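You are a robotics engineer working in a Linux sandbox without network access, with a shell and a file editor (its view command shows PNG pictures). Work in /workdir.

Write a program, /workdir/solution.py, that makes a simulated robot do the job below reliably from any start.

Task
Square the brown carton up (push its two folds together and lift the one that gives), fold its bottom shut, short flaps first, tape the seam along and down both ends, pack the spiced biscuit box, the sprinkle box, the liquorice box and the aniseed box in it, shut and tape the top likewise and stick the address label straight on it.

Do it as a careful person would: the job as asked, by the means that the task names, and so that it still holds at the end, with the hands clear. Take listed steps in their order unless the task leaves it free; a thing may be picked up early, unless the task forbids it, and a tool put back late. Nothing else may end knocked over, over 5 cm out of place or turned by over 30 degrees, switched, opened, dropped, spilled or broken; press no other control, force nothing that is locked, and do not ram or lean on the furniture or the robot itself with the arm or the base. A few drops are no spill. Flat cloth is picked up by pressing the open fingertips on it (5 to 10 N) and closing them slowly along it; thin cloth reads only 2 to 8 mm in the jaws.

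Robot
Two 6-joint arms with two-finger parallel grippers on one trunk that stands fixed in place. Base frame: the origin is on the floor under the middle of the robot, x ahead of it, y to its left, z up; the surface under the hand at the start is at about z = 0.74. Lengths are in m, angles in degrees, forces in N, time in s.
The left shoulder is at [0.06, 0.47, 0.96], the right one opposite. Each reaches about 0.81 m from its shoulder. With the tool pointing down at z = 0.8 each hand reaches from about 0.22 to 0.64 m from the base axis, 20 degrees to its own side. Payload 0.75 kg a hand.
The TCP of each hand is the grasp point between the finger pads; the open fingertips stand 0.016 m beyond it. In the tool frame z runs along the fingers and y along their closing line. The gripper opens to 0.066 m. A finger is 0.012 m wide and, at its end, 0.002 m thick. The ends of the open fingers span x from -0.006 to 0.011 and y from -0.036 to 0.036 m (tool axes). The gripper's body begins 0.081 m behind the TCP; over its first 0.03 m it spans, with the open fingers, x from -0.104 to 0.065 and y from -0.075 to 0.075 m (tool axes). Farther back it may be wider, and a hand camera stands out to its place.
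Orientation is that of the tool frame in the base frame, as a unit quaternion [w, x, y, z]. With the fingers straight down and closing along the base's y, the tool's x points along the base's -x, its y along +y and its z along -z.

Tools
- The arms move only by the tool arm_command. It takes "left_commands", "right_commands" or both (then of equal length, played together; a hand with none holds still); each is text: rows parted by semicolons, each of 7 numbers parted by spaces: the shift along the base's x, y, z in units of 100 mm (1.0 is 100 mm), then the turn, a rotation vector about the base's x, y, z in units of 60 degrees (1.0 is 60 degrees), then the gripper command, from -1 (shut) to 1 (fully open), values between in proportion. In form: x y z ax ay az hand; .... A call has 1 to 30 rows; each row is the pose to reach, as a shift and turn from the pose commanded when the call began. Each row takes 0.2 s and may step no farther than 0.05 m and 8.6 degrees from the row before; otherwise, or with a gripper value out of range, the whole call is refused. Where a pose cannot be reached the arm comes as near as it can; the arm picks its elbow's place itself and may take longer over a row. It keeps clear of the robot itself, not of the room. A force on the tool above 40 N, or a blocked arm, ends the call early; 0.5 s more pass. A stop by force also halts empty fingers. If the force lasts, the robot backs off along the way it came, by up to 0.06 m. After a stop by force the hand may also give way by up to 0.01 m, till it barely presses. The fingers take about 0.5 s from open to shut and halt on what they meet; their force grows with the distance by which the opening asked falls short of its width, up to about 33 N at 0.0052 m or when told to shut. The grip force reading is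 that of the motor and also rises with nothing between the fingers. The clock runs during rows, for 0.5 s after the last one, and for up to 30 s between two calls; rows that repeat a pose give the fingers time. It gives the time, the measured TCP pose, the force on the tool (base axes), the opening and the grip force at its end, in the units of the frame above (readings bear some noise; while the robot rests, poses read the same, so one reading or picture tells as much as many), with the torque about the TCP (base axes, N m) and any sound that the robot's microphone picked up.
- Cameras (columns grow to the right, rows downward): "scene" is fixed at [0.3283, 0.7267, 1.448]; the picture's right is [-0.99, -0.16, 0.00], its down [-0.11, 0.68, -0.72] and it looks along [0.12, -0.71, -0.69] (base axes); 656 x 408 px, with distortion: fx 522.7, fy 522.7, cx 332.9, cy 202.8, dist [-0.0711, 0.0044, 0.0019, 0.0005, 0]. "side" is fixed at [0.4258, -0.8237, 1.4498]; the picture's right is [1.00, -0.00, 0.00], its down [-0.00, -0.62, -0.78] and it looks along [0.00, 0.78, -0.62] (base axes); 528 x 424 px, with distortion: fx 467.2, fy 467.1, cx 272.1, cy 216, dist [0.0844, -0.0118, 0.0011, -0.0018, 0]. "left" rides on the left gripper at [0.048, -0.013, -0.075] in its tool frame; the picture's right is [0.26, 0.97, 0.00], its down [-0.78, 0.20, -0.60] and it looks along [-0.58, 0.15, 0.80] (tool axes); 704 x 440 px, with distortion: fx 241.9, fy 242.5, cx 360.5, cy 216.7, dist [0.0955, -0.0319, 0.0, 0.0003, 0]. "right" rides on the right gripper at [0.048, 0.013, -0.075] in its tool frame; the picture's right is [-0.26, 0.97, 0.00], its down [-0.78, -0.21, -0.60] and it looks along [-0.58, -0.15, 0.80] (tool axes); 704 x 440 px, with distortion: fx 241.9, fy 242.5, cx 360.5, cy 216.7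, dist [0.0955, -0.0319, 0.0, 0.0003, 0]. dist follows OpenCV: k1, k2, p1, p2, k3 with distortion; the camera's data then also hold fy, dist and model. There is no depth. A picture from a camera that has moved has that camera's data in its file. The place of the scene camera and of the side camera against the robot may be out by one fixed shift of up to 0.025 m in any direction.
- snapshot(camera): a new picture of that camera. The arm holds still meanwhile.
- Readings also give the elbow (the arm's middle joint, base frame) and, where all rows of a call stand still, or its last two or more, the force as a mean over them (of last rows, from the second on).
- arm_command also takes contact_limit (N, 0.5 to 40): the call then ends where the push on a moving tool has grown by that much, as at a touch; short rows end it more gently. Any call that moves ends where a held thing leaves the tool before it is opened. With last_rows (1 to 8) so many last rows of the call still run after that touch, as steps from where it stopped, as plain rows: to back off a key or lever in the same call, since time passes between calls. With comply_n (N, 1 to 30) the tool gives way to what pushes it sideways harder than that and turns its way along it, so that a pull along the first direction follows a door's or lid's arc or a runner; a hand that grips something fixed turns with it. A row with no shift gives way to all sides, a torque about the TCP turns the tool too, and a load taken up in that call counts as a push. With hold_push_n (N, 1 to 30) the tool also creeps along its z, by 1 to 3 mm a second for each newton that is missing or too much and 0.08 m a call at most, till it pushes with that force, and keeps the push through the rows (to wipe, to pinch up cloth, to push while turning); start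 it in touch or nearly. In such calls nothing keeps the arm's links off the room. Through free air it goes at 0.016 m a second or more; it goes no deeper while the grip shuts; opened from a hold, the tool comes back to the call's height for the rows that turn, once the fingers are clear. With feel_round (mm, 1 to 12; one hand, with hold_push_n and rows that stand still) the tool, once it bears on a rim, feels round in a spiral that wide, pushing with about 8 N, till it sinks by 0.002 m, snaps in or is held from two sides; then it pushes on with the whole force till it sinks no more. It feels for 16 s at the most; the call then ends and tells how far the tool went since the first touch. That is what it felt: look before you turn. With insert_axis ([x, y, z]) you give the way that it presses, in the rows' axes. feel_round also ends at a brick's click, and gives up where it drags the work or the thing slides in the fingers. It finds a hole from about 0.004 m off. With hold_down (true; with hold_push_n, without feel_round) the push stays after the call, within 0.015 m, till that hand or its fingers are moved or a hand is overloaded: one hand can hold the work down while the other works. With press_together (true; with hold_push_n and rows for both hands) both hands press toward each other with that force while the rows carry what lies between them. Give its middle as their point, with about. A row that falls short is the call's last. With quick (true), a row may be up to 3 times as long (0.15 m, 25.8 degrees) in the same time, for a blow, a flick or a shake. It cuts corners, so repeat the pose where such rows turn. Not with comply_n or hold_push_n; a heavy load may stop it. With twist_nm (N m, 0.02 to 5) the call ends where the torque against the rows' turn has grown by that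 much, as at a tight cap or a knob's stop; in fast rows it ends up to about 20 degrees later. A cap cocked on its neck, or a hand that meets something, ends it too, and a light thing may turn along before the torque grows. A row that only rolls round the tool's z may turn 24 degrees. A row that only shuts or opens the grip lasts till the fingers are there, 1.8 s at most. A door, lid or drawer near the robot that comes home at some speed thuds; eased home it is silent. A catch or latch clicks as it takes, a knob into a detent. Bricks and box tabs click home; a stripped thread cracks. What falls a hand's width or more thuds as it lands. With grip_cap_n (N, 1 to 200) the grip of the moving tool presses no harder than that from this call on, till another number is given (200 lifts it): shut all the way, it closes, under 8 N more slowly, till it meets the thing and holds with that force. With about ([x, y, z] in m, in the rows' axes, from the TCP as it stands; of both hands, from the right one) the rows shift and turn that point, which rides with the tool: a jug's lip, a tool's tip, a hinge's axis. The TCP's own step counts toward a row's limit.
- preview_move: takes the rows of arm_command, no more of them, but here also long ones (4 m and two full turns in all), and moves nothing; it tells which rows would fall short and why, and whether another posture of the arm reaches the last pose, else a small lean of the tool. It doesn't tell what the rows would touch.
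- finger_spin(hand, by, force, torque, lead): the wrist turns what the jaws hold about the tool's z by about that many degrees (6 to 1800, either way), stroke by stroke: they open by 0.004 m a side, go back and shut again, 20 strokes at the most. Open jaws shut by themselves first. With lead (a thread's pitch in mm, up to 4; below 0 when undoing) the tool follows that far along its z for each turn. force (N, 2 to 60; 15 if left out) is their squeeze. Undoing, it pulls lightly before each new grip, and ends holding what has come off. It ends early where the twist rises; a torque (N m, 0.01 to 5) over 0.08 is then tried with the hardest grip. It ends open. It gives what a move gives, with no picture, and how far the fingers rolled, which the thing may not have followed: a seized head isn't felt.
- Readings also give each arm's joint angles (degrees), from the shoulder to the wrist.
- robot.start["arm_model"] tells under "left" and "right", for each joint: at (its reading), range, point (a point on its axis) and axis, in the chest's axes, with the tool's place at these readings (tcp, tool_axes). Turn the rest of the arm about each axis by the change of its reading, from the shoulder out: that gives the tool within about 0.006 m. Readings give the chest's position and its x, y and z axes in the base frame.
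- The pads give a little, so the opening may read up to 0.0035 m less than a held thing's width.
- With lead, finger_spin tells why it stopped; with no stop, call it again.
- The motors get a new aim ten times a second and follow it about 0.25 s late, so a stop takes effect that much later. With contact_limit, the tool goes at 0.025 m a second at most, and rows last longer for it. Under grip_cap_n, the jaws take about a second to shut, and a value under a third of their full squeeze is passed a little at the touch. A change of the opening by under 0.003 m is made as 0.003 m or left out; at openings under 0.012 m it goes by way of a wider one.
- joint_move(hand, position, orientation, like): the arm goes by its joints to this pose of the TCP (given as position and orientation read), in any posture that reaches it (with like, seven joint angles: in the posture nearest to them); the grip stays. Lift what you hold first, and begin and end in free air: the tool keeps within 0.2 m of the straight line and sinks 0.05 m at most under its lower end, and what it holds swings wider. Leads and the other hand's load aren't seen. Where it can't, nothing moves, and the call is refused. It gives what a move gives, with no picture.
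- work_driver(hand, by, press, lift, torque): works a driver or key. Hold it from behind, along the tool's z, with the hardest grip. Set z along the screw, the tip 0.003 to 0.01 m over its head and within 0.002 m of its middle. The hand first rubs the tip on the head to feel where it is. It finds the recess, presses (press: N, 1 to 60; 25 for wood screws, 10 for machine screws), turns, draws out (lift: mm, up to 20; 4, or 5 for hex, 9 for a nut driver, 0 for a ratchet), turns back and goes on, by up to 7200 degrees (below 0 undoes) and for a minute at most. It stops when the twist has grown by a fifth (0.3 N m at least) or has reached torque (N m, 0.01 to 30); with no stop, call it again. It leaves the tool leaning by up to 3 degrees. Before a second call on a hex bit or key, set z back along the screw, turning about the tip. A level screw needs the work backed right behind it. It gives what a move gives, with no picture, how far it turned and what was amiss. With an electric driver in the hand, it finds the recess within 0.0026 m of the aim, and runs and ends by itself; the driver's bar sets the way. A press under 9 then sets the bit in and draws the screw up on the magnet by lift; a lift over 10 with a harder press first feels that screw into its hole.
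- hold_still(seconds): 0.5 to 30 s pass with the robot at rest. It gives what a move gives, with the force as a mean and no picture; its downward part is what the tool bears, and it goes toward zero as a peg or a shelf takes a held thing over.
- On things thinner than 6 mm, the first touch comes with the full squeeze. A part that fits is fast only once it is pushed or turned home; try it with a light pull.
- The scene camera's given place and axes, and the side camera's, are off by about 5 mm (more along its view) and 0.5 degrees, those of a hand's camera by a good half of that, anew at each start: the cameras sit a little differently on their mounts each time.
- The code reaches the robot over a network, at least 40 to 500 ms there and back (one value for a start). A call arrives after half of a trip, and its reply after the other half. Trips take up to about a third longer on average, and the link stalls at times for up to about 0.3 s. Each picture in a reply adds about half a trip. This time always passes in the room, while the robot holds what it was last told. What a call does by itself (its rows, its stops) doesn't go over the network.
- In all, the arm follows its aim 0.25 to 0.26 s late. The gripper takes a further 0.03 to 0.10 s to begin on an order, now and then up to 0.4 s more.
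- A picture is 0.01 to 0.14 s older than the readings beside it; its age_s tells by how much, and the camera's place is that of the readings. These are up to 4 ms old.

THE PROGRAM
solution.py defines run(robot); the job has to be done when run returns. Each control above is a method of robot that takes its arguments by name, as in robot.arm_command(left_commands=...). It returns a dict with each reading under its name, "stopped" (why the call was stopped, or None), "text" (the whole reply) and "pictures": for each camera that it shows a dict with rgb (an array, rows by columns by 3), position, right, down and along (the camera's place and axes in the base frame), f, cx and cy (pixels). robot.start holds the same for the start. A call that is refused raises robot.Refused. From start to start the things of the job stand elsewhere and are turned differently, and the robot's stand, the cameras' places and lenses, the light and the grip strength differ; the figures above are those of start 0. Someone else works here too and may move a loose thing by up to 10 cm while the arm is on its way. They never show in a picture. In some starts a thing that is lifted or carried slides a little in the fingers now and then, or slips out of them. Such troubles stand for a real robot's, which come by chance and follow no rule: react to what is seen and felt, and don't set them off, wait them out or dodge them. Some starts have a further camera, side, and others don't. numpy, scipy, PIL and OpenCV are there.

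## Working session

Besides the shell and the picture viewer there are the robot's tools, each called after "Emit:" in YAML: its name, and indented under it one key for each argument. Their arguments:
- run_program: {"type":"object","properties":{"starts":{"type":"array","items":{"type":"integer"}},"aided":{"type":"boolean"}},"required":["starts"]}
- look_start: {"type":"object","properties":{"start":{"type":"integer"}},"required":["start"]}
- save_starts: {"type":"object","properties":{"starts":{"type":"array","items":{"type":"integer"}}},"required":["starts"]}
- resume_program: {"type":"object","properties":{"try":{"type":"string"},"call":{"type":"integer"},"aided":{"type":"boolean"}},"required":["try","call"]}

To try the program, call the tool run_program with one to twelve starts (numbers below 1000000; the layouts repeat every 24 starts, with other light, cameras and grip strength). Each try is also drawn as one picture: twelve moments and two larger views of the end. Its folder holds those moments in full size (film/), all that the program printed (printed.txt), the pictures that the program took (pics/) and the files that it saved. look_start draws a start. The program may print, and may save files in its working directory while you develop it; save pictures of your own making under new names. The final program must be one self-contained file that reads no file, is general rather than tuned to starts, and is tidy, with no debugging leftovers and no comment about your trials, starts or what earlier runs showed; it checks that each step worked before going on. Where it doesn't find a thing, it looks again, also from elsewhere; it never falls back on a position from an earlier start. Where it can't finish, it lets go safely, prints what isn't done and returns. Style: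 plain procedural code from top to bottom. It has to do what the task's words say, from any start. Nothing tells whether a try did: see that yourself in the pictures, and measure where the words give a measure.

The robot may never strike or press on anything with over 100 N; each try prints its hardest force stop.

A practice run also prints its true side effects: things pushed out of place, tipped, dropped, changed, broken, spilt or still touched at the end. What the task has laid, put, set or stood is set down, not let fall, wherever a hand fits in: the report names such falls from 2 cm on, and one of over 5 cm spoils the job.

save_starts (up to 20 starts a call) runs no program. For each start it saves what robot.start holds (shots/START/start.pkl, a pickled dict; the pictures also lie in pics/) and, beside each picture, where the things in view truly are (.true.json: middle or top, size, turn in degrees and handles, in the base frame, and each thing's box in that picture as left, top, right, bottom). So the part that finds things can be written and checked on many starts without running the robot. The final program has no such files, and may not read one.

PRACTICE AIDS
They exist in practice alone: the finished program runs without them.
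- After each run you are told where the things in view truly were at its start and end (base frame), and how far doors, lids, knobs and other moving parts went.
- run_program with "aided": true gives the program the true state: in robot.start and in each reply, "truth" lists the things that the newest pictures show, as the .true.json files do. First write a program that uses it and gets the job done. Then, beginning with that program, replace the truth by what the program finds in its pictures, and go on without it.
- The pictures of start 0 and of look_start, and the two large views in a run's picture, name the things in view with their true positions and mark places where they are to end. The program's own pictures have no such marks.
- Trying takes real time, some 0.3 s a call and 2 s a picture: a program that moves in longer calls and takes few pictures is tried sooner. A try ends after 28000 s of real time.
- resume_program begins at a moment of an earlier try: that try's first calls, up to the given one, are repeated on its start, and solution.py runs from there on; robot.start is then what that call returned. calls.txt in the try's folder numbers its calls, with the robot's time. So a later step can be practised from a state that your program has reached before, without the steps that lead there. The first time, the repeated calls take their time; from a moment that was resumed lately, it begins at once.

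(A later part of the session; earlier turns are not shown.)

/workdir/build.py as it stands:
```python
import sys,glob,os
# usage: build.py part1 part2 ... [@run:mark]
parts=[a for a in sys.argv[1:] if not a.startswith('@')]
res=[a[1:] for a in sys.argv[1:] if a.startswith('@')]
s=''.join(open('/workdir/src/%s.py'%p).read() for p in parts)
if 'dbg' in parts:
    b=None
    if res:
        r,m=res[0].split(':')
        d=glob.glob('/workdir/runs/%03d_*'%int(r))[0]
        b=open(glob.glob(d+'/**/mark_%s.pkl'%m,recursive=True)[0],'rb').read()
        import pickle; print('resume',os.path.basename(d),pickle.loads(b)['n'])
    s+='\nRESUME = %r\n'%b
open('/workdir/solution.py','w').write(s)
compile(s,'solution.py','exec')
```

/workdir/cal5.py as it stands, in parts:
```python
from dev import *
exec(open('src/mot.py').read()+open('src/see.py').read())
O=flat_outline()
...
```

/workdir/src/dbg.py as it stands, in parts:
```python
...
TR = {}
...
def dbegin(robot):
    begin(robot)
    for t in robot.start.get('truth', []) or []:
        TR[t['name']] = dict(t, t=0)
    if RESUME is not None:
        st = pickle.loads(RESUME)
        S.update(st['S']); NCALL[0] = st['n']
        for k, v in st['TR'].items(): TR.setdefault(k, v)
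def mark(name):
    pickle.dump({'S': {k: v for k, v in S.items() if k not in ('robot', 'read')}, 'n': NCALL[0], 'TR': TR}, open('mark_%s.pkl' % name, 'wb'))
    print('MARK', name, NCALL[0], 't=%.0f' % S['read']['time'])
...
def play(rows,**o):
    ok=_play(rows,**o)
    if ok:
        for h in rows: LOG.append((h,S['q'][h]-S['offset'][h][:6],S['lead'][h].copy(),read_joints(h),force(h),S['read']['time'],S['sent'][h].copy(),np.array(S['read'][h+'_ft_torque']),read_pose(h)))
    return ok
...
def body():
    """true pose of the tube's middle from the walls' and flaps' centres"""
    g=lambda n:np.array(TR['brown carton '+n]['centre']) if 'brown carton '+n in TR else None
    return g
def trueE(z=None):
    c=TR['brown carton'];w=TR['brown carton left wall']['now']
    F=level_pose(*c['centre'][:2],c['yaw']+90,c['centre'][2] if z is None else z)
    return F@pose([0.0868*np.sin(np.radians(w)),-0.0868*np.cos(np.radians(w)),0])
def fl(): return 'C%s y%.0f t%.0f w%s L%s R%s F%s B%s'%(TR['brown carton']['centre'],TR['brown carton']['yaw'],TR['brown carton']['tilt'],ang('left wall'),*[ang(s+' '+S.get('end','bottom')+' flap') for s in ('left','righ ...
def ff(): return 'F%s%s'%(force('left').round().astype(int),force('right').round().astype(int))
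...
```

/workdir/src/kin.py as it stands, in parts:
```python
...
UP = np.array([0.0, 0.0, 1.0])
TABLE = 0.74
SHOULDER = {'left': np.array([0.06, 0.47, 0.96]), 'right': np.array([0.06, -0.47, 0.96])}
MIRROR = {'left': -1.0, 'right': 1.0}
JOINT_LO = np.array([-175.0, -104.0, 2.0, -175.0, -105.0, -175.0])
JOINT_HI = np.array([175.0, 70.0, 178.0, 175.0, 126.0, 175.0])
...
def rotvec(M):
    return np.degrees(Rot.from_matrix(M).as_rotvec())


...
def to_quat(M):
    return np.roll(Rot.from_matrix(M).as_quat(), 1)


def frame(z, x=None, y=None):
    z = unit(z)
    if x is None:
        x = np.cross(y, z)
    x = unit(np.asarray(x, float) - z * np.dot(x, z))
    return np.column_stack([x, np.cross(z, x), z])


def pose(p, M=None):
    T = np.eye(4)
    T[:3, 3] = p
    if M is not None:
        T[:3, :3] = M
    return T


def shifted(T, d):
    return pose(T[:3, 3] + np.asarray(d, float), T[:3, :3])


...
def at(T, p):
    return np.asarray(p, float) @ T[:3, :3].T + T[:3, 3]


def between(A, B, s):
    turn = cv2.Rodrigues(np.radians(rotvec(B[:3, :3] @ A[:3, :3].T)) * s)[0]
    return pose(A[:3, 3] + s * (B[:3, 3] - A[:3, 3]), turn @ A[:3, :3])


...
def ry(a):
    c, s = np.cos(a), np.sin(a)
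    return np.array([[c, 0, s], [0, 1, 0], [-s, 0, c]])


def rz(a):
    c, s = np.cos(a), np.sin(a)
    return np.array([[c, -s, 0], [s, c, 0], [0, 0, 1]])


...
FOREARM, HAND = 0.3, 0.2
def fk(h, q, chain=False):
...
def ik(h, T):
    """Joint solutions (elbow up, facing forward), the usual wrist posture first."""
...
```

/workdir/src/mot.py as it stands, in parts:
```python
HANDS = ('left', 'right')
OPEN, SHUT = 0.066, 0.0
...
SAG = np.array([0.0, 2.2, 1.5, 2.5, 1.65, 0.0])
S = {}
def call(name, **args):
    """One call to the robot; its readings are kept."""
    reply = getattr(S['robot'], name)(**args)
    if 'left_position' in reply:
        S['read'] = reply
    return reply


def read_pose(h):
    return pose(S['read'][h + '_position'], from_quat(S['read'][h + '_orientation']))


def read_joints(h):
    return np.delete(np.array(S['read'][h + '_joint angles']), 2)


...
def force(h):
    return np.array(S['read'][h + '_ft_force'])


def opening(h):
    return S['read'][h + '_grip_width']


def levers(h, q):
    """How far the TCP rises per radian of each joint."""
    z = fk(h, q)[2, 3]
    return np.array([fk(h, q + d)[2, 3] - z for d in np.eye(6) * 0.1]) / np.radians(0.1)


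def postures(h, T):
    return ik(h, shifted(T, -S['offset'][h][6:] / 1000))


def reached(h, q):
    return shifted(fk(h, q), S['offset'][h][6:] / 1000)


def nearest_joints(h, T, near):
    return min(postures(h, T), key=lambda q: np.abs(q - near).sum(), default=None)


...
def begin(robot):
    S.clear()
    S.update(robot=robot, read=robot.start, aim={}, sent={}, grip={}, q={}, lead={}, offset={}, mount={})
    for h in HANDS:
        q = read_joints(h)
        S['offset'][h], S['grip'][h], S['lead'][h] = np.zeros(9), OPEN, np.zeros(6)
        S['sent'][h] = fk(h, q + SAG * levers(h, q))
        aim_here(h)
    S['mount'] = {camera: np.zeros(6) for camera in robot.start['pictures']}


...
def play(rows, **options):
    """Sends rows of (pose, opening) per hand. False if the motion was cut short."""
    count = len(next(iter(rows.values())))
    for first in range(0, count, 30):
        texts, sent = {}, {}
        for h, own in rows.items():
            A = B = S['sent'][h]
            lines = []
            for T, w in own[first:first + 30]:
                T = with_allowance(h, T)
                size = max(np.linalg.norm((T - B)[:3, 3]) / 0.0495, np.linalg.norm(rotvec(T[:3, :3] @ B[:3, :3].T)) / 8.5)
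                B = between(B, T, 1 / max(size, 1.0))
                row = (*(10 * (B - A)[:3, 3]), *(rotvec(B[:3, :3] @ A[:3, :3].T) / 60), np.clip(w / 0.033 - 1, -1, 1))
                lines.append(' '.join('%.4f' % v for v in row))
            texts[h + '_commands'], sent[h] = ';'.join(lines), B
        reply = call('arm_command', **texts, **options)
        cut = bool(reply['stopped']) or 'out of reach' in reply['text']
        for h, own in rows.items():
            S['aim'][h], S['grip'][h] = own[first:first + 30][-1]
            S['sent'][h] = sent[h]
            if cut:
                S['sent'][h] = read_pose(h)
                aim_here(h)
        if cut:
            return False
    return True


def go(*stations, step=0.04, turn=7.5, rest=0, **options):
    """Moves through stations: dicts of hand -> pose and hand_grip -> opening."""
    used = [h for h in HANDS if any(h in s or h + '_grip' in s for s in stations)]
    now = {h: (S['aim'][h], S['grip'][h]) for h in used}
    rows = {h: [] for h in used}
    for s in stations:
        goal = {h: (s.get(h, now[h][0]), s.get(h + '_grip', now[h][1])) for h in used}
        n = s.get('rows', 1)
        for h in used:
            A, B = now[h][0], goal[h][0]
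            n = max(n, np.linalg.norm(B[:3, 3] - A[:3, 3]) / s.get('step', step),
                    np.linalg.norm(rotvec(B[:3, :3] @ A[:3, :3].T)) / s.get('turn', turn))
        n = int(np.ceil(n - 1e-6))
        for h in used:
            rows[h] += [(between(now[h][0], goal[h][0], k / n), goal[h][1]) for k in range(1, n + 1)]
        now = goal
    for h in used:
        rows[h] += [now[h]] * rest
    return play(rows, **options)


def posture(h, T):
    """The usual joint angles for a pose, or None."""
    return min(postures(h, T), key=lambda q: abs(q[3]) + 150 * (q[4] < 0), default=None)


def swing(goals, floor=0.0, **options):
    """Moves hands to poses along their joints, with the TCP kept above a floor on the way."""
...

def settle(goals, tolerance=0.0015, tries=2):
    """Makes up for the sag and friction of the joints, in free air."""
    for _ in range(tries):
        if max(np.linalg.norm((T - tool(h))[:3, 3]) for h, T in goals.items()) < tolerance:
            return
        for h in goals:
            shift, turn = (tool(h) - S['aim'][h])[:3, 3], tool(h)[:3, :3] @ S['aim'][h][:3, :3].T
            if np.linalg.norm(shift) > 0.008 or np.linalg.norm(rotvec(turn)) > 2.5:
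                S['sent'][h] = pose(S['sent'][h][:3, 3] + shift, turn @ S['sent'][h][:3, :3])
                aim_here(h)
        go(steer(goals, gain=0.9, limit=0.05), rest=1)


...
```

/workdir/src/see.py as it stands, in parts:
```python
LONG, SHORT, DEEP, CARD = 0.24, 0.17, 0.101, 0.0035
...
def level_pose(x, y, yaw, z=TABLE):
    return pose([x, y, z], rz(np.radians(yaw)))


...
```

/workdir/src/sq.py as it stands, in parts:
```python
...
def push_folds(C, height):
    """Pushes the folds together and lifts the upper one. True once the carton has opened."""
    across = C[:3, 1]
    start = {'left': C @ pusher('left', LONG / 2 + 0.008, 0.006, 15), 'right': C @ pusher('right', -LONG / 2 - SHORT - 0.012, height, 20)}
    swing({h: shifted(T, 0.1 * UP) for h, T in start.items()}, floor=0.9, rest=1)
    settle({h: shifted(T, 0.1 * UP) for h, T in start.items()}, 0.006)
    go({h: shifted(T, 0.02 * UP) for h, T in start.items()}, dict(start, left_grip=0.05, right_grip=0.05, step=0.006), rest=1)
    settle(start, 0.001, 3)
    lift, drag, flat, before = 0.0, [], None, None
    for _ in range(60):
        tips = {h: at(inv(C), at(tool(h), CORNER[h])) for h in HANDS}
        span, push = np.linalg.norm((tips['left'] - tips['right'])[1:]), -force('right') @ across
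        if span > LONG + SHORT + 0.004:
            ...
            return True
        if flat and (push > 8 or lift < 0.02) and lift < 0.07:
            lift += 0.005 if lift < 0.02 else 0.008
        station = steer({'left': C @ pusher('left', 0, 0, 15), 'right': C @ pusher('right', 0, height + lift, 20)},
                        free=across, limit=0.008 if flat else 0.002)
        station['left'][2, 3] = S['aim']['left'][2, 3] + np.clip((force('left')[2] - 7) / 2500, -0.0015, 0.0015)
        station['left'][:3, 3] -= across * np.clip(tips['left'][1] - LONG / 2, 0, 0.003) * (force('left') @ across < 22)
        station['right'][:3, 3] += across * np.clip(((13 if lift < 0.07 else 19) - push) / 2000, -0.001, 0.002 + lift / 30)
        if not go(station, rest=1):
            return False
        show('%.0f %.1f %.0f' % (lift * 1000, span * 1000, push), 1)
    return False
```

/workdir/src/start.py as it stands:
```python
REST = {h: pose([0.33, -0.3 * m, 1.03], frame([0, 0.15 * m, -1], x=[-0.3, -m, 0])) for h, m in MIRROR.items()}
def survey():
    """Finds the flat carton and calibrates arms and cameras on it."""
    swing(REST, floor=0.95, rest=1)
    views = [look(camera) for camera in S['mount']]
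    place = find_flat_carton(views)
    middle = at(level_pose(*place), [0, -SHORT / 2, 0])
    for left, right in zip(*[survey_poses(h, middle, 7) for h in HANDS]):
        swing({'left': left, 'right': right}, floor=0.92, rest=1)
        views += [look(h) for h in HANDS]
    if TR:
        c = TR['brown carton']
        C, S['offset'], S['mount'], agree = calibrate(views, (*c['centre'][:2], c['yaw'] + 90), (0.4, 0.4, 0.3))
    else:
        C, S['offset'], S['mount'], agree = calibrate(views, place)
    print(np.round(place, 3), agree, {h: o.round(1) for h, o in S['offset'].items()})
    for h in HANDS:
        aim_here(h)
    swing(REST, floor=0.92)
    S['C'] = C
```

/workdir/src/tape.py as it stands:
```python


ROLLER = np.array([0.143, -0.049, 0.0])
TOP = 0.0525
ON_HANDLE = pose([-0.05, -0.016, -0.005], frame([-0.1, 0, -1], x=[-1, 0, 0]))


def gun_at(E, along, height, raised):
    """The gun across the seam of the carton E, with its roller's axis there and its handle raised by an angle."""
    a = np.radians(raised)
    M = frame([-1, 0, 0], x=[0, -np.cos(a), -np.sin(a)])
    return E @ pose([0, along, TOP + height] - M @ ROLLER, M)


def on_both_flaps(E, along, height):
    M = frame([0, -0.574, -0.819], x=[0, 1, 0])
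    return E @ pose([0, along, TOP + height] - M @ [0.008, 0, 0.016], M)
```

```bash
cd /workdir && python3 - <<'EOF'
s=open('src/mot.py').read()
a=s.index('def posture(h, T):');b=s.index('def settle(')
s=s[:a]+'''def leeway(h, q, poses):
    """The least room to the joints' ends and to a straight wrist while an arm follows poses from the angles q."""
    least, A = 30.0, reached(h, q)
    for B in poses:
        for s in (0.25, 0.5, 0.75, 1):
            q, before = nearest_joints(h, between(A, B, s), q), q
            if q is None or np.abs(q - before).max() > 60:
                return -1.0
            least = min(least, (q - JOINT_LO).min(), (JOINT_HI - q).min(), abs(q[4]))
        A = B
    return least


def posture(h, T, ahead=()):
    """The best joint angles for a pose from which further poses are to follow, or None."""
    return max(postures(h, T), key=lambda q: min(leeway(h, q, [T, *ahead]), 12) - abs(q[3]) / 100, default=None)


def within_reach(h, T):
    """The pose, drawn toward the shoulder as far as is needed."""
    wrist = T[:3, 3] - T[:3, 2] * HAND - SHOULDER[h]
    spare = np.sqrt(max(0.582 ** 2 - wrist[2] ** 2, 0.01)) / np.linalg.norm(wrist[:2])
    return shifted(T, min(spare - 1, 0) * wrist * [1, 1, 0])


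def raised(h, T, height):
    return within_reach(h, shifted(T, max(height - T[2, 3], 0) * UP)) if T[2, 3] < height else T


def travel(goals, height, ahead=None, **last):
    """Lifts hands to a height, swings them there along their joints and lowers them to their goals."""
    up = {h: raised(h, S['aim'][h], height) for h in goals}
    over = {h: raised(h, T, height) for h, T in goals.items()}
    ends = {}
    for h in goals:
        ends[h] = nearest_joints(h, up[h], S['q'][h]), posture(h, over[h], [goals[h], *(ahead or {}).get(h, ())])
        if ends[h][0] is None or ends[h][1] is None:
            raise RuntimeError('a place is out of reach of the %s arm' % h)
    n = 1
    for h, (a, b) in ends.items():
        way = [fk(h, a + (b - a) * s) for s in np.linspace(0, 1, 9)]
        n = max(n, np.abs(b - a).max() / 12)
        for A, B in zip(way, way[1:]):
            n = max(n, 8 * np.linalg.norm((B - A)[:3, 3]) / 0.04, 8 * np.linalg.norm(rotvec(B[:3, :3] @ A[:3, :3].T)) / 7.5)
    way = [{h: raised(h, reached(h, a + (b - a) * s), height) for h, (a, b) in ends.items()}
           for s in np.linspace(0, 1, int(np.ceil(n)) + 1)[1:]]
    go(up, *[dict(station, step=0.05, turn=8.5) for station in way], dict(goals, step=0.025, **last), rest=1)


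def backed(T, distance):
    return shifted(T, -distance * T[:3, 2])


def grasp(h, T, gap=0.05):
    """Goes on to a pose with open fingers and shuts them there."""
    go({h + '_grip': gap, 'rows': 2}, {h: T}, step=0.015, rest=1)
    settle({h: T})
    go({h + '_grip': SHUT, 'rows': 4})
    return opening(h)


def release(h, distance=0.05, gap=0.04):
    go({h + '_grip': gap, 'rows': 3}, {h: backed(S['aim'][h], distance)}, step=0.02)


'''+s[b:]
s=s.replace('''def go(*stations, step=0.04, turn=7.5, rest=0, **options):
    """Moves through stations: dicts of hand -> pose and hand_grip -> opening."""''','''def go(*stations, step=0.04, turn=7.5, rest=0, may_stop=False, **options):
    """Moves through stations: dicts of hand -> pose and hand_grip -> opening. False if it was stopped and may be."""''')
s=s.replace('''    return play(rows, **options)
''','''    done = play(rows, **options)
    if not done and not may_stop:
        raise RuntimeError('a move was cut short: %s' % (S['read']['stopped'] or 'out of reach'))
    return done
''')
open('src/mot.py','w').write(s)
for f in ('start','sq'):
    s=open('src/%s.py'%f).read()
    s=s.replace("swing(REST, floor=0.95, rest=1)","travel(REST, 0.95)").replace("swing({'left': left, 'right': right}, floor=0.92, rest=1)","travel({'left': left, 'right': right}, 0.92)").replace("swing(REST, floor=0.92)","travel(REST, 0.92)")
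    s=s.replace("swing({h: shifted(T, 0.1 * UP) for h, T in start.items()}, floor=0.9, rest=1)","travel({h: shifted(T, 0.1 * UP) for h, T in start.items()}, 0.88)").replace("go(station, rest=1):","go(station, rest=1, may_stop=True):")
    open('src/%s.py'%f,'w').write(s)
EOF
cat > dry.py <<'EOF'
"""kinematic dry run: exec(open('dry.py').read()) after setting PARTS"""
import sys,pickle
import numpy as np
exec(''.join(open('/workdir/src/%s.py'%p).read() for p in PARTS))
np.set_printoptions(precision=3,suppress=True,linewidth=200)
RESUME=None
def box(x,y,z,n=4): return np.array([(a,b,c) for a in np.linspace(*x,n) for b in np.linspace(*y,n) for c in np.linspace(*z,n)])
def hand_cloud(w):
    f=[(x,s*(w/2+y),0.016-d) for d in np.linspace(0,0.085,8) for x in (-0.003-d*0.4*min(1,0.05/(d+1e-9)),0.008+d*0.27) for y in (0,0.002+d*0.4) for s in (1,-1)]
    cyl=[(r*np.cos(a),r*np.sin(a),z) for z,r in ((-0.1,0.033),(-0.12,0.033),(-0.14,0.033),(-0.16,0.035),(-0.18,0.04),(-0.2,0.04),(-0.23,0.035)) for a in np.arange(12)*np.pi/6]
    return np.vstack([f,cyl,box((-0.025,0.025),(-0.075,0.075),(-0.095,-0.075),7),box((0.03,0.063),(-0.025,0.025),(-0.1,-0.072)),box((-0.12,-0.05),(-0.022,0.022),(-0.14,-0.095),5)])
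class Dry:
    class Refused(Exception): pass
    def __init__(s,q=None):
        s.q=q or {'left':np.array([52.3,19,67.7,0.1,94.7,52.1]),'right':np.array([41.6,12.6,89.7,0.1,79.1,41.4])}
        s.cmd={h:fk(h,s.q[h]+SAG*levers(h,s.q[h])) for h in HANDS};s.w={h:0.066 for h in HANDS};s.t=0;s.n=0;s.log=[];s.start=s.reply();s.start['pictures']={};s.obst=None
    def reply(s,text=''):
        r={'time':s.t,'stopped':None,'text':text}
        for h in HANDS:
            T=fk(h,s.q[h]);r.update({h+'_position':T[:3,3],h+'_orientation':to_quat(T[:3,:3]),h+'_joint angles':np.insert(s.q[h],2,0),h+'_ft_force':np.zeros(3),h+'_ft_torque':np.zeros(3),h+'_grip_width':max(s.w[h],0.003),h+'_finger_force':0})
        return r
    def hold_still(s,seconds): s.t+=seconds;return s.reply()
    def cloud(s,h):
        T,e,w=fk(h,s.q[h],True)
        ring=np.array([[1,0,0],[-1,0,0],[0,1,0],[0,-1,0],[0,0,1],[0,0,-1]])*0.035
        return np.vstack([at(T,hand_cloud(s.w[h])),(np.linspace(e,w,10)[:,None]+ring).reshape(-1,3)])
    def arm_command(s,**a):
        from scipy.spatial import cKDTree
        rows={h:np.array([[float(v) for v in r.split()] for r in a[h+'_commands'].split(';')]) for h in HANDS if h+'_commands' in a}
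        A=dict(s.cmd);s.n+=1;bad=''
        for k in range(len(next(iter(rows.values())))):
            for h,R in rows.items():
                r=R[k];T=pose(A[h][:3,3]+r[:3]/10,cv2.Rodrigues(np.radians(r[3:6]*60))[0]@A[h][:3,:3]);s.cmd[h]=T;s.w[h]=(r[6]+1)*0.033
                c=ik(h,T);q0=s.q[h]+SAG*levers(h,s.q[h]);q=min(c,key=lambda q:np.abs(q-q0).sum(),default=None)
                if q is None or np.abs(q-q0).max()>70:
                    print('DRY: %s unreachable/jump call %d row %d'%(h,s.n,k),T[:3,3],q0.round(),None if q is None else q.round());return s.reply('out of reach')
                s.q[h]=q-SAG*levers(h,q)
            P={h:s.cloud(h) for h in HANDS};e={'n':s.n,'hh':cKDTree(P['left']).query(P['right'])[0].min()}
            for h in HANDS:
                q=s.q[h];p=P[h];w=fk(h,q,True)[2];body=p[64:]
                e[h]=(np.minimum(q-JOINT_LO,JOINT_HI-q).min(),abs(q[4]),0.604-np.linalg.norm(w-SHOULDER[h]),body[:,2].min()-TABLE,np.maximum(p[:,0]-0.15,p[:,2]-0.85).min(),q.copy(),fk(h,q),s.w[h])
            s.log.append(e);s.t+=0.2
        s.t+=1
        return s.reply()
    def report(s,name):
        L=s.log;s.log=[]
        print('%-10s calls %d rows %d hand-hand %.0f |'%(name,len({e['n'] for e in L}),len(L),1000*min(e['hh'] for e in L)),*['%s lim %.0f q5 %.0f reach %.0f table %.0f deck %.0f |'%(h[0],*[min(e[h][i] for e in L)*m for i,m in enumerate((1,1,1000,1000,1000))]) for h in HANDS])
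        return L
def show(*a): pass
def dprint(*a): pass
EOF
cat > src/stand.py <<'EOF'


def on_flap(T, bend):
    """The right hand on the upper long flap of the lying tube T, with that flap bent outward."""
    flap = T @ pose([-DEEP / 2, 0, SHORT / 2 + CARD / 2], ry(np.radians(bend)))
    return flap @ pose([0.016 - FLAP, 0, 0], frame(rz(np.radians(25))[:, 0], x=[0, -1, 0]))


def stand_up(T, E):
    """Takes the lying tube T by a flap and rolls it on to its top flaps at E."""
    low = shifted(on_flap(T, 25), -0.012 * UP)
    edge = np.array([RIM + FLAP, 0, -SHORT / 2 - CARD])
    start, end = at(T, edge), at(E, [-SHORT / 2 - CARD, 0, -RIM - FLAP])
    way = []
    for a in range(10, 91, 10):
        s = min(a / 60, 1)
        R = between(T, E, s)[:3, :3] @ ry(np.radians(a))
        tube = pose(start + s * (end - start) + 0.015 * np.sin(np.pi * s) * UP - R @ edge, R)
        way.append(on_flap(tube, np.interp(a, [0, 60, 90], [25, 20, 0])))
    travel({'right': backed(low, 0.05)}, 1.02, {'right': [low] + way}, right_grip=OPEN)
    go({'right': shifted(low, -0.012 * UP), 'step': 0.012}, {'rows': 1}, {'right': low, 'right_grip': 0.03},
       {'right': on_flap(T, 25), 'right_grip': SHUT, 'rows': 3}, rest=3)
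    go(*[{'right': A} for A in way], step=0.02, turn=5, rest=1)
    release('right')
EOF
cat > src/flap.py <<'EOF'


RIM, FLAP, TOP = DEEP / 2, 0.0868, 0.0525
OUT = {h: np.array([0, -m, 0]) for h, m in MIRROR.items()}


def leaning(h, lean, turned=1):
    """A hand leaning toward its own end of the carton, its camera under it (turned: 1) or over it (-1)."""
    a = np.radians(lean)
    return frame(-OUT[h] * np.sin(a) - UP * np.cos(a), x=turned * OUT[h])


def on_short_flap(h, E, angle, across, r, lean):
    """Shut fingertips on the outside of the short flap at a hand's own end of the carton E."""
    a, M = np.radians(angle), leaning(h, lean)
    p = [across, 0, RIM - CARD] + OUT[h] * (LONG / 2 - r * np.sin(a) + CARD * np.cos(a)) + UP * (r * np.cos(a) + CARD * np.sin(a))
    return E @ pose(p - M @ [np.interp(angle + lean, [85, 95], [-0.003, 0.008]), 0, 0.016], M)


def holding_near_flap(h, E, angle=0):
    hinge = E @ pose([-SHORT / 2 - CARD / 2, 0, RIM], ry(np.radians(angle)))
    return hinge @ pose(0.09 * OUT[h] + (FLAP - 0.014) * UP, leaning(h, 40, -1))


def on_long_flap(h, E, angle, side):
    """Shut fingertips on the outside of the near (side: -1) or far (1) long flap of the carton E."""
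    a, M = np.radians(angle), leaning(h, 40, -1)
    p = 0.06 * OUT[h] + [side * (SHORT / 2 - 0.07 * np.sin(a) + CARD * np.cos(a)), 0, RIM + 0.07 * np.cos(a) + CARD * np.sin(a)]
    return E @ pose(p - M @ [-0.003, 0, 0.016], M)


def overbend_right_flap(E):
    """The left hand holds the carton by its near flap while the right one bends its short flap far in."""
    hold, high = holding_near_flap('left', E), E[2, 3] + RIM + FLAP + 0.04
    way = [on_short_flap('right', E, a, np.interp(a, [45, 90], [-0.045, 0]), np.interp(a, [90, 150], [0.068, 0.06]),
                         np.interp(a, [60, 175], [25, -12])) for a in range(-25, 166, 10)]
    travel({'left': backed(hold, 0.05), 'right': way[0]}, high, {'left': [hold], 'right': way}, right_grip=SHUT)
    grasp('left', hold)
    go(*[{'right': T} for T in way[:12]], step=0.01)
    dprint('R90')
    go(*[{'right': T} for T in way[12:]], step=0.01, rest=2)
    dprint('Rmax')
    go(*[{'right': T} for T in way[:8:-1]], step=0.015)
    release('left')
    dprint('Rrest')


def fold_the_rest(E):
    """The left hand holds its short flap down until the near long flap lies over it; then the far flap follows."""
    high = E[2, 3] + RIM + FLAP + 0.04
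    near = [holding_near_flap('right', E, a) for a in range(0, 51, 10)]
    short = [on_short_flap('left', E, a, 0.015, np.interp(a, [30, 90], [0.065, 0.05]), np.interp(a, [0, 80], [30, 45]))
             for a in range(-25, 106, 10)]
    travel({'left': short[0], 'right': backed(near[0], 0.05)}, high, {'left': short, 'right': near}, left_grip=SHUT)
    grasp('right', near[0])
    go(*[{'left': T} for T in short], step=0.01, rest=1)
    dprint('L')
    go(*[{'right': T} for T in near], turn=4, rest=1)
    dprint('near')
    go({'left': backed(short[-1], 0.07)})
    far = [on_long_flap('left', E, a, 1) for a in range(-25, 96, 10)]
    travel({'left': far[0]}, high, {'left': far})
    go(*[{'left': T} for T in far], step=0.01, rest=1)
    dprint('far')
    release('right', gap=0.025)
    last = [on_long_flap('right', E, a, -1) for a in range(5, 96, 10)]
    travel({'right': last[0]}, high, {'right': last}, right_grip=SHUT)
    go(*[{'right': T} for T in last], step=0.01, rest=2)
    dprint('both')
    go(*[{'left': far[k - 1], 'right': last[k - 1]} for k in range(-1, -7, -1)], step=0.015)
    dprint('rest')
EOF
sed -i '/^TOP = 0.0525/d' src/tape.py
cat >> src/dbg.py <<'EOF'
def dprint(n): print(n,fl(),ff())
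EOF
cat > t.py <<'EOF'
PARTS='kin cam mot see start sq stand flap tape'.split()
exec(open('dry.py').read())
for x,y,psi in ((0.37,-0.09,20),(0.35,-0.08,20)):
  R=Dry();begin(R)
  try:
    travel(REST,0.95);R.report('rest')
    E=level_pose(x,y,psi,TABLE+0.1365)
    stand_up(level_pose(0.366,-0.138,0,TABLE+0.0885),E);R.report('stand')
    for E in (E,level_pose(x,y,psi,TABLE+0.0525)):
        overbend_right_flap(E);R.report('over')
        fold_the_rest(E);R.report('fold')
  except RuntimeError as e: print(e);R.report('fail')
EOF
python3 t.py
```

```text
rest       calls 1 rows 14 hand-hand 165 | l lim 31 q5 79 reach 70 table 351 deck 165 | r lim 47 q5 79 reach 135 table 308 deck 159 |
stand      calls 4 rows 63 hand-hand 209 | l lim 47 q5 79 reach 200 table 351 deck 165 | r lim 30 q5 31 reach 13 table 136 deck 26 |
a place is out of reach of the left armTraceback (most recent call last):
  File "/workdir/t.py", line 10, in <module>
    overbend_right_flap(E);R.report('over')
    ~~~~~~~~~~~~~~~~~~~^^^
  File "<string>", line 750, in overbend_right_flap
  File "<string>", line 338, in travel
RuntimeError: a place is out of reach of the left arm

During handling of the above exception, another exception occurred:

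Traceback (most recent call last):
  File "/workdir/t.py", line 12, in <module>
    except RuntimeError as e: print(e);R.report('fail')
                                       ~~~~~~~~^^^^^^^^
  File "<string>", line 47, in report
ValueError: min() iterable argument is empty
```

```bash
cd /workdir && sed -i 's/        L=s.log;s.log=\[\]/        L=s.log;s.log=[]\n        if not L: return/' dry.py && cat > t2.py <<'EOF'
PARTS='kin cam mot see start sq stand flap tape'.split()
exec(open('dry.py').read())
R=Dry();begin(R)
E=level_pose(0.37,-0.09,20,TABLE+0.1365)
F=pose([0,0,0],rz(np.pi))
for h in HANDS:
  for n,T in (('hold',holding_near_flap(h,E)),('hold50',holding_near_flap(h,E,50)),('short0',on_short_flap(h,E,0,0,0.06,30)),('short90',on_short_flap(h,E,90,0,0.06,45)),('long0',on_long_flap(h,E,-25,-MIRROR[h])),('long90',on_long_flap(h,E,90,-MIRROR[h]))):
    print(h,n,[q.round().astype(int).tolist() for q in ik(h,T)],'flip',[q.round().astype(int).tolist() for q in ik(h,T@F)][:1])
EOF
python3 t2.py
```

```text
left hold [] flip [[68, 13, 93, 2, 33, -3]]
left hold50 [[46, 26, 90, 70, 58, 138], [46, 26, 90, -110, -58, -42]] flip [[46, 26, 90, 70, 58, -42]]
left short0 [[56, 12, 92, 10, 47, -19], [56, 12, 92, -170, -47, 161]] flip [[56, 12, 92, 10, 47, 161]]
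left short90 [[57, 22, 94, 26, 22, -33], [57, 22, 94, -154, -22, 147]] flip [[57, 22, 94, 26, 22, 147]]
left long0 [[43, 27, 71, 23, 47, 143], [43, 27, 71, -157, -47, -37]] flip [[43, 27, 71, 23, 47, -37]]
left long90 [[55, 23, 89, 19, 30, 152], [55, 23, 89, -161, -30, -28]] flip [[55, 23, 89, 19, 30, -28]]
right hold [[26, -1, 112, 43, 71, 80], [26, -1, 112, -137, -71, -100]] flip [[26, -1, 112, 43, 71, -100]]
right hold50 [[24, 36, 73, 47, 111, 114]] flip [[24, 36, 73, 47, 111, -66]]
right short0 [[22, 14, 89, 31, 78, -95], [22, 14, 89, -149, -78, 85]] flip [[22, 14, 89, 31, 78, 85]]
right short90 [[26, 20, 98, 50, 67, -106], [26, 20, 98, -130, -67, 74]] flip [[26, 20, 98, 50, 67, 74]]
right long0 [[30, -6, 117, 43, 68, 83], [30, -6, 117, -137, -68, -97]] flip [[30, -6, 117, 43, 68, -97]]
right long90 [[28, 16, 100, 45, 65, 78], [28, 16, 100, -135, -65, -102]] flip [[28, 16, 100, 45, 65, -102]]
```

```bash
cd /workdir && python3 - <<'EOF'
s=open('src/flap.py').read()
s=s.replace('''def leaning(h, lean, turned=1):
    """A hand leaning toward its own end of the carton, its camera under it (turned: 1) or over it (-1)."""''','''def leaning(h, lean):
    """A hand leaning toward its own end of the carton, with its fingers closing across the carton."""''')
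s=s.replace('x=turned * OUT[h])','x=OUT[h])').replace('leaning(h, 40, -1)','leaning(h, 40)').replace("return E @ pose(p - M @ [-0.003, 0, 0.016], M)","return E @ pose(p - M @ [0.008, 0, 0.016], M)")
open('src/flap.py','w').write(s)
EOF
python3 t.py
```

```text
rest       calls 1 rows 14 hand-hand 165 | l lim 31 q5 79 reach 70 table 351 deck 165 | r lim 47 q5 79 reach 135 table 308 deck 159 |
stand      calls 4 rows 63 hand-hand 209 | l lim 47 q5 79 reach 200 table 351 deck 165 | r lim 30 q5 31 reach 13 table 136 deck 26 |
over       calls 9 rows 89 hand-hand 56 | l lim 42 q5 33 reach 145 table 272 deck 130 | r lim 32 q5 68 reach 23 table 205 deck 161 |
DRY: right unreachable/jump call 26 row 1 [ 0.409 -0.207  1.067] [ 20.  39.  55.  50. 123. -57.] None
a move was cut short: out of reach
fail       calls 12 rows 110 hand-hand 90 | l lim 42 q5 20 reach 54 table 192 deck 114 | r lim 3 q5 70 reach 42 table 201 deck 136 |
rest       calls 1 rows 14 hand-hand 165 | l lim 31 q5 79 reach 70 table 351 deck 165 | r lim 47 q5 79 reach 135 table 308 deck 159 |
stand      calls 4 rows 63 hand-hand 193 | l lim 47 q5 79 reach 200 table 351 deck 165 | r lim 32 q5 32 reach 21 table 136 deck 26 |
over       calls 9 rows 89 hand-hand 55 | l lim 42 q5 32 reach 160 table 273 deck 131 | r lim 33 q5 67 reach 21 table 205 deck 142 |
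fold       calls 14 rows 149 hand-hand 66 | l lim 46 q5 18 reach 73 table 192 deck 111 | r lim 3 q5 62 reach 47 table 201 deck 126 |
over       calls 9 rows 83 hand-hand 55 | l lim 52 q5 17 reach 118 table 188 deck 54 | r lim 36 q5 54 reach 146 table 125 deck 125 |
fold       calls 14 rows 149 hand-hand 66 | l lim 41 q5 10 reach 106 table 108 deck 80 | r lim 12 q5 53 reach 70 table 117 deck 102 |
```

```bash
cd /workdir && python3 - <<'EOF'
s=open('src/flap.py').read()
s=s.replace("""    release('right', gap=0.025)
""","""    go({'right': near[2]}, turn=5)
    release('right', gap=0.03)
""")
open('src/flap.py','w').write(s)
s=open('t.py').read().replace("((0.37,-0.09,20),(0.35,-0.08,20))","((0.36,-0.085,20),(0.38,-0.1,25))")
open('t.py','w').write(s)
EOF
python3 t.py | grep -v '^rest'
cat > src/e3.py <<'EOF'
def run(robot):
    dbegin(robot)
    c=TR['brown carton']
    T=level_pose(c['centre'][0],c['centre'][1]-0.013,0,TABLE+0.0885)
    travel({'left':REST['left']},0.95)
    stand_up(T,level_pose(0.36,-0.085,20,TABLE+0.1365));dprint('stood')
    E=trueE(TABLE+0.1365);print(E[:3,3]);mark('stood')
    overbend_right_flap(E)
    E=trueE(TABLE+0.1365);print(E[:3,3]);mark('over')
    fold_the_rest(E)
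    travel(REST,1.05);dprint('end');mark('creased')
EOF
python3 build.py kin cam mot see dbg start sq stand flap tape e3 @38:square
```

```text
stand      calls 4 rows 63 hand-hand 201 | l lim 47 q5 79 reach 200 table 351 deck 165 | r lim 32 q5 32 reach 17 table 136 deck 26 |
over       calls 9 rows 89 hand-hand 55 | l lim 42 q5 33 reach 153 table 272 deck 130 | r lim 32 q5 68 reach 23 table 205 deck 152 |
fold       calls 15 rows 149 hand-hand 67 | l lim 44 q5 19 reach 64 table 192 deck 111 | r lim 16 q5 63 reach 89 table 201 deck 129 |
over       calls 9 rows 83 hand-hand 56 | l lim 50 q5 18 reach 108 table 188 deck 60 | r lim 35 q5 55 reach 142 table 125 deck 130 |
fold       calls 15 rows 150 hand-hand 67 | l lim 39 q5 11 reach 96 table 108 deck 86 | r lim 24 q5 54 reach 100 table 117 deck 107 |
stand      calls 4 rows 68 hand-hand 213 | l lim 47 q5 79 reach 200 table 351 deck 165 | r lim 21 q5 28 reach 1 table 136 deck 26 |
over       calls 9 rows 90 hand-hand 51 | l lim 42 q5 35 reach 126 table 272 deck 130 | r lim 29 q5 69 reach 23 table 205 deck 177 |
fold       calls 15 rows 149 hand-hand 67 | l lim 42 q5 18 reach 56 table 192 deck 113 | r lim 8 q5 71 reach 58 table 201 deck 154 |
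over       calls 9 rows 83 hand-hand 52 | l lim 46 q5 21 reach 94 table 188 deck 68 | r lim 34 q5 57 reach 134 table 125 deck 158 |
fold       calls 15 rows 150 hand-hand 67 | l lim 36 q5 8 reach 88 table 108 deck 90 | r lim 16 q5 61 reach 69 table 117 deck 133 |
resume 038_start18 65
```

Emit:
resume_program:
  try: "038_start18"
  call: 65
  aided: true

```text
start 18: the program crashed; ended at 159 s after 13 calls; force stops 1, the hardest at 44 N; side effects: parcel front bottom is still touched; parcel right bottom is still touched; picture: runs/059_start18/film.png
truly, at the start (base frame, m): brown carton middle [0.45, 0.035, 0.742], turned -90.0 degrees; spiced biscuit box middle [0.371, 0.256, 0.76], turned 163.0 degrees; brown carton inside top [0.405, 0.035, 0.828], turned -90.0 degrees; sprinkle box middle [0.468, 0.392, 0.76], turned 17.0 degrees; liquorice box middle [0.609, 0.355, 0.755], turned 0.0 degrees; aniseed box middle [0.637, 0.107, 0.756], turned -41.0 degrees; address label middle [0.665, -0.32, 0.815], turned -90.0 degrees; brown carton front bottom flap middle [0.356, 0.035, 0.742], turned to 0.0 degrees (shut 90.0, open 0.0); brown carton back bottom flap middle [0.356, -0.135, 0.752], turned to 0.0 degrees (shut 90.0, open 0.0); brown carton left bottom flap middle [0.36, 0.07, 0.749], turned to 0.0 degrees (shut 90.0, open 0.0); brown carton right bottom flap middle [0.36, -0.17, 0.745], turned to -0.0 degrees (shut 90.0, open 0.0); brown carton back wall middle [0.45, -0.135, 0.752], turned to 178.0 degrees (shut 90.0, open 0.0); brown carton left wall middle [0.45, 0.07, 0.749], turned to 2.0 degrees (shut 90.0, open 0.0); brown carton right wall middle [0.45, -0.17, 0.745], turned to 2.0 degrees (shut 90.0, open 0.0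); brown carton left top flap middle [0.54, 0.07, 0.749], turned to 0.0 degrees (shut 90.0, open 0.0); brown carton front top flap middle [0.544, 0.035, 0.742], turned to 0.0 degrees (shut 90.0, open 0.0)
truly, at the end (base frame, m): brown carton middle [0.275, -0.111, 0.876], turned -70.0 degrees; spiced biscuit box middle [0.371, 0.256, 0.76], turned 163.0 degrees; brown carton inside top [0.356, -0.08, 0.921], turned -70.0 degrees; sprinkle box middle [0.468, 0.392, 0.76], turned 17.0 degrees; liquorice box middle [0.609, 0.355, 0.755], turned 0.0 degrees; aniseed box middle [0.639, 0.107, 0.756], turned -42.0 degrees; address label middle [0.665, -0.32, 0.815], turned -90.0 degrees; brown carton right bottom flap middle [0.356, -0.146, 0.966], turned to 3.7 degrees (shut 90.0, open 0.0); brown carton right wall middle [0.358, -0.147, 0.876], turned to 132.9 degrees (shut 90.0, open 0.0); brown carton front bottom flap middle [0.274, -0.111, 0.97], turned to -1.1 degrees (shut 90.0, open 0.0); brown carton left bottom flap middle [0.271, 0.079, 0.966], turned to 0.0 degrees (shut 90.0, open 0.0); brown carton back bottom flap middle [0.355, 0.043, 0.97], turned to -1.0 degrees (shut 90.0, open 0.0); brown carton right top flap middle [0.358, -0.147, 0.787], turned to 0.0 degrees (shut 90.0, open 0.0); brown carton left wall middle [0.271, 0.079, 0.876], turned to 132.9 degrees (shut 90.0, open 0.0); brown carton back wall middle [0.354, 0.043, 0.876], turned to 47.1 degrees (shut 90.0, open 0.0); brown carton front top flap middle [0.275, -0.111, 0.783], turned to -0.4 degrees (shut 90.0, open 0.0)
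truly, parts that move: brown carton front bottom flap turns from 90 (shut) to 0 (open) degrees: 0 at the start, -1.1 to 0.9 on the way, -1.1 at the end; brown carton back bottom flap turns from 90 (shut) to 0 (open) degrees: 0 at the start, -15.1 to 0 on the way, -1 at the end; brown carton left bottom flap turns from 90 (shut) to 0 (open) degrees: 0 at the start, 0 to 0 on the way, 0 at the end; brown carton right bottom flap turns from 90 (shut) to 0 (open) degrees: -0 at the start, -0 to 3.7 on the way, 3.7 at the end; brown carton back wall turns from 90 (shut) to 0 (open) degrees: 178 at the start, 45 to 178 on the way, 47.1 at the end; brown carton left wall turns from 90 (shut) to 0 (open) degrees: 2 at the start, 2 to 135 on the way, 132.9 at the end; brown carton right wall turns from 90 (shut) to 0 (open) degrees: 2 at the start, 2 to 135 on the way, 132.9 at the end; brown carton left top flap turns from 90 (shut) to 0 (open) degrees: 0 at the start, 0 to 0 on the way, 0 at the end
stood C[0.278, -0.109, 0.876] y-69 t90 w81 L0.0 R-0.0 F-0.3 B-1.0 F[2 0 0][-5 -3 -3]
[ 0.363  -0.0912  0.8765]
MARK stood 71 t=141
R90 C[0.274, -0.111, 0.876] y-70 t90 w134 L0.0 R3.7 F-1.1 B-1.0 F[-2  4 -1][-2 -6  0]
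  STOP 78 stopped in row 9 (right hand): the force on the tool passed its limit at 44 N (the readings are from after the stop); the commanded pose is now the measured one
Traceback (most recent call last):
  File "solution.py", line 884, in run
    overbend_right_flap(E)
    ~~~~~~~~~~~~~~~~~~~^^^
  File "solution.py", line 829, in overbend_right_flap
    go(*[{'right': T} for T in way[12:]], step=0.01, rest=2)
    ~~^^^^^^^^^^^^^^^^^^^^^^^^^^^^^^^^^^^^^^^^^^^^^^^^^^^^^^
  File "solution.py", line 297, in go
    raise RuntimeError('a move was cut short: %s' % (S['read']['stopped'] or 'out of reach'))
RuntimeError: a move was cut short: stopped in row 9 (right hand): the force on the tool passed its limit at 44 N (the readings are from after the stop); the commanded pose is now the measured one
```

```bash
cd /workdir && python3 - <<'EOF'
s=open('src/flap.py').read()
s=s.replace("np.interp(a, [45, 90], [-0.045, 0])","np.interp(a, [20, 50, 90], [-0.071, -0.056, 0])")
s=s.replace("""    go(*[{'right': T} for T in way[:12]], step=0.01)
""","""    for T in way[3:8]:
        go({'right': T}, step=0.01);dprint('R')
    go(*[{'right': T} for T in way[8:12]], step=0.01)
""")
open('src/flap.py','w').write(s)
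s=open('src/dbg.py').read()
s=s.replace("F@pose([0.0868*np.sin(np.radians(w)),-0.0868*np.cos(np.radians(w)),0])","F@pose([0.0868,0,0])")
open('src/dbg.py','w').write(s)
EOF
cat > src/e3.py <<'EOF'
def run(robot):
    dbegin(robot)
    E=trueE(TABLE+0.1365)
    overbend_right_flap(E)
    E=trueE(TABLE+0.1365);print(E[:3,3]);mark('over')
    fold_the_rest(E)
    travel(REST,1.05);dprint('end');mark('creased')
EOF
python3 build.py kin cam mot see dbg start sq stand flap tape e3 @59:stood
```

```text
resume 059_start18 71
```

Emit:
resume_program:
  try: "059_start18"
  call: 71
  aided: true

```text
start 18: the program crashed; ended at 162 s after 11 calls; force stops 1, the hardest at 46 N; side effects: parcel right bottom is still touched; parcel front bottom is still touched; picture: runs/060_start18/film.png
truly, at the start (base frame, m): brown carton middle [0.45, 0.035, 0.742], turned -90.0 degrees; spiced biscuit box middle [0.371, 0.256, 0.76], turned 163.0 degrees; brown carton inside top [0.405, 0.035, 0.828], turned -90.0 degrees; sprinkle box middle [0.468, 0.392, 0.76], turned 17.0 degrees; liquorice box middle [0.609, 0.355, 0.755], turned 0.0 degrees; aniseed box middle [0.637, 0.107, 0.756], turned -41.0 degrees; address label middle [0.665, -0.32, 0.815], turned -90.0 degrees; brown carton front bottom flap middle [0.356, 0.035, 0.742], turned to 0.0 degrees (shut 90.0, open 0.0); brown carton back bottom flap middle [0.356, -0.135, 0.752], turned to 0.0 degrees (shut 90.0, open 0.0); brown carton left bottom flap middle [0.36, 0.07, 0.749], turned to 0.0 degrees (shut 90.0, open 0.0); brown carton right bottom flap middle [0.36, -0.17, 0.745], turned to -0.0 degrees (shut 90.0, open 0.0); brown carton back wall middle [0.45, -0.135, 0.752],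 turned to 178.0 degrees (shut 90.0, open 0.0); brown carton left wall middle [0.45, 0.07, 0.749], turned to 2.0 degrees (shut 90.0, open 0.0); brown carton right wall middle [0.45, -0.17, 0.745], turned to 2.0 degrees (shut 90.0, open 0.0); brown carton left top flap middle [0.54, 0.07, 0.749], turned to 0.0 degrees (shut 90.0, open 0.0); brown carton front top flap middle [0.544, 0.035, 0.742], turned to 0.0 degrees (shut 90.0, open 0.0)
truly, at the end (base frame, m): brown carton middle [0.31, -0.093, 0.876], turned -63.0 degrees; spiced biscuit box middle [0.371, 0.256, 0.76], turned 163.0 degrees; brown carton inside top [0.387, -0.054, 0.921], turned -63.0 degrees; sprinkle box middle [0.468, 0.392, 0.76], turned 17.0 degrees; liquorice box middle [0.609, 0.355, 0.755], turned 0.0 degrees; aniseed box middle [0.639, 0.107, 0.756], turned -42.0 degrees; address label middle [0.665, -0.32, 0.815], turned -90.0 degrees; brown carton right bottom flap middle [0.424, -0.125, 0.926], turned to 85.8 degrees (shut 90.0, open 0.0); brown carton front bottom flap middle [0.309, -0.093, 0.97], turned to -1.4 degrees (shut 90.0, open 0.0); brown carton right wall middle [0.443, -0.164, 0.876], turned to 89.0 degrees (shut 90.0, open 0.0); brown carton left bottom flap middle [0.333, 0.054, 0.966], turned to -0.5 degrees (shut 90.0, open 0.0); brown carton back bottom flap middle [0.469, -0.016, 0.97], turned to -3.7 degrees (shut 90.0, open 0.0); brown carton left wall middle [0.333, 0.054, 0.876], turned to 89.0 degrees (shut 90.0, open 0.0); brown carton back wall middle [0.466, -0.017, 0.876], turned to 91.0 degrees (shut 90.0, open 0.0); brown carton right top flap middle [0.443, -0.164, 0.787], turned to -0.0 degrees (shut 90.0, open 0.0); brown carton front top flap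 middle [0.308, -0.094, 0.783], turned to -3.4 degrees (shut 90.0, open 0.0)
truly, parts that move: brown carton front bottom flap turns from 90 (shut) to 0 (open) degrees: 0 at the start, -3.2 to 0.9 on the way, -1.4 at the end; brown carton back bottom flap turns from 90 (shut) to 0 (open) degrees: 0 at the start, -15.1 to 0 on the way, -3.7 at the end; brown carton left bottom flap turns from 90 (shut) to 0 (open) degrees: 0 at the start, -0.5 to 0.6 on the way, -0.5 at the end; brown carton right bottom flap turns from 90 (shut) to 0 (open) degrees: -0 at the start, -0 to 85.9 on the way, 85.8 at the end; brown carton back wall turns from 90 (shut) to 0 (open) degrees: 178 at the start, 91 to 178 on the way, 91 at the end; brown carton left wall turns from 90 (shut) to 0 (open) degrees: 2 at the start, 2 to 89 on the way, 89 at the end; brown carton right wall turns from 90 (shut) to 0 (open) degrees: 2 at the start, 2 to 89 on the way, 89 at the end; brown carton left top flap turns from 90 (shut) to 0 (open) degrees: 0 at the start, 0 to 0 on the way, 0 at the end
R C[0.28, -0.105, 0.877] y-69 t90 w80 L-0.4 R2.0 F0.3 B-1.0 F[-2  4  2][-2 -4 -2]
R C[0.28, -0.105, 0.877] y-69 t90 w80 L-0.4 R8.8 F0.3 B-1.0 F[-1  4  2][-3 -6 -1]
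R C[0.28, -0.105, 0.877] y-69 t90 w80 L-0.4 R17 F0.2 B-1.0 F[-2  5  0][-3 -7  0]
R C[0.281, -0.105, 0.877] y-68 t90 w80 L-0.4 R27 F-0.0 B-2.8 F[-1  5  2][-2 -8  0]
R C[0.283, -0.104, 0.876] y-68 t90 w79 L-0.5 R36 F-0.3 B-5.3 F[-1  5  1][-3 -9  4]
R90 C[0.307, -0.093, 0.876] y-62 t90 w86 L-0.5 R74 F-3.2 B-6.1 F[2 6 0][ -8 -10   7]
  STOP 82 stopped in row 11 (right hand): the force on the tool passed its limit at 46 N (the readings are from after the stop); the commanded pose is now the measured one
Traceback (most recent call last):
  File "solution.py", line 882, in run
    overbend_right_flap(E)
    ~~~~~~~~~~~~~~~~~~~^^^
  File "solution.py", line 831, in overbend_right_flap
    go(*[{'right': T} for T in way[12:]], step=0.01, rest=2)
    ~~^^^^^^^^^^^^^^^^^^^^^^^^^^^^^^^^^^^^^^^^^^^^^^^^^^^^^^
  File "solution.py", line 297, in go
    raise RuntimeError('a move was cut short: %s' % (S['read']['stopped'] or 'out of reach'))
RuntimeError: a move was cut short: stopped in row 11 (right hand): the force on the tool passed its limit at 46 N (the readings are from after the stop); the commanded pose is now the measured one
```

```bash
cd /workdir && python3 - <<'EOF'
s=open('src/flap.py').read()
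a=s.index('def overbend_right_flap');b=s.index('def fold_the_rest')
s=s[:a]+'''def overbend_right_flap(E, floppy):
    """The left hand holds the carton by its near flap while the right one bends its short flap far in."""
    hold, high = holding_near_flap('left', E), E[2, 3] + RIM + FLAP + 0.04
    deep = [on_short_flap('right', E, a, 0, np.interp(a, [90, 150], [0.068, 0.06]), np.interp(a, [60, 175], [25, -12]))
            for a in range(-25, 166, 10)]
    square = on_short_flap('right', E, 2, 0.05, 0.06, 25)
    outside = shifted(square, E[:3, :3] @ OUT['right'] * 0.05)
    travel({'left': backed(hold, 0.05), 'right': outside if floppy else deep[0]}, high, {'left': [hold], 'right': deep}, right_grip=SHUT)
    grasp('left', hold)
    if floppy:
        first = [on_short_flap('right', E, a, -0.066, 0.068, 25, 20) for a in range(-25, 76, 10)]
        go({'right': square, 'step': 0.012}, {'right': square, 'rows': 2}, {'right': first[0]})
        dprint('sq')
        go(*[{'right': T} for T in first + first[:3:-1]], step=0.012)
        dprint('first')
        deep = deep[4:]
    go(*[{'right': T} for T in deep[:-8]], step=0.012)
    dprint('R90')
    go(*[{'right': T} for T in deep[-8:]], step=0.012, rest=2)
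    dprint('Rmax')
    go(*[{'right': T} for T in deep[:-12:-1]], step=0.015)
    release('left')
    dprint('Rrest')


'''+s[b:]
s=s.replace("def on_short_flap(h, E, angle, across, r, lean):","def on_short_flap(h, E, angle, across, r, lean, aside=0):").replace("a, M = np.radians(angle), leaning(h, lean)\n    p = [across","a, M = np.radians(angle), ry(np.radians(aside)) @ leaning(h, lean)\n    p = [across")
open('src/flap.py','w').write(s)
s=open('t.py').read().replace("overbend_right_flap(E)","overbend_right_flap(E,E[2,3]>0.85)").replace(",(0.38,-0.1,25))",",)")
open('t.py','w').write(s)
EOF
python3 t.py | grep -v '^rest'
sed -i 's/overbend_right_flap(E)/overbend_right_flap(E,True)/' src/e3.py
python3 build.py kin cam mot see dbg start sq stand flap tape e3 @59:stood
```

```text
stand      calls 4 rows 63 hand-hand 201 | l lim 47 q5 79 reach 200 table 351 deck 165 | r lim 32 q5 32 reach 17 table 136 deck 26 |
over       calls 11 rows 106 hand-hand 59 | l lim 42 q5 33 reach 153 table 272 deck 130 | r lim 31 q5 68 reach 23 table 205 deck 152 |
fold       calls 15 rows 149 hand-hand 67 | l lim 44 q5 19 reach 64 table 192 deck 111 | r lim 16 q5 63 reach 89 table 201 deck 129 |
over       calls 9 rows 67 hand-hand 60 | l lim 50 q5 18 reach 108 table 188 deck 60 | r lim 35 q5 55 reach 142 table 125 deck 153 |
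fold       calls 15 rows 150 hand-hand 66 | l lim 39 q5 11 reach 96 table 108 deck 86 | r lim 24 q5 54 reach 100 table 117 deck 107 |
resume 059_start18 71
```

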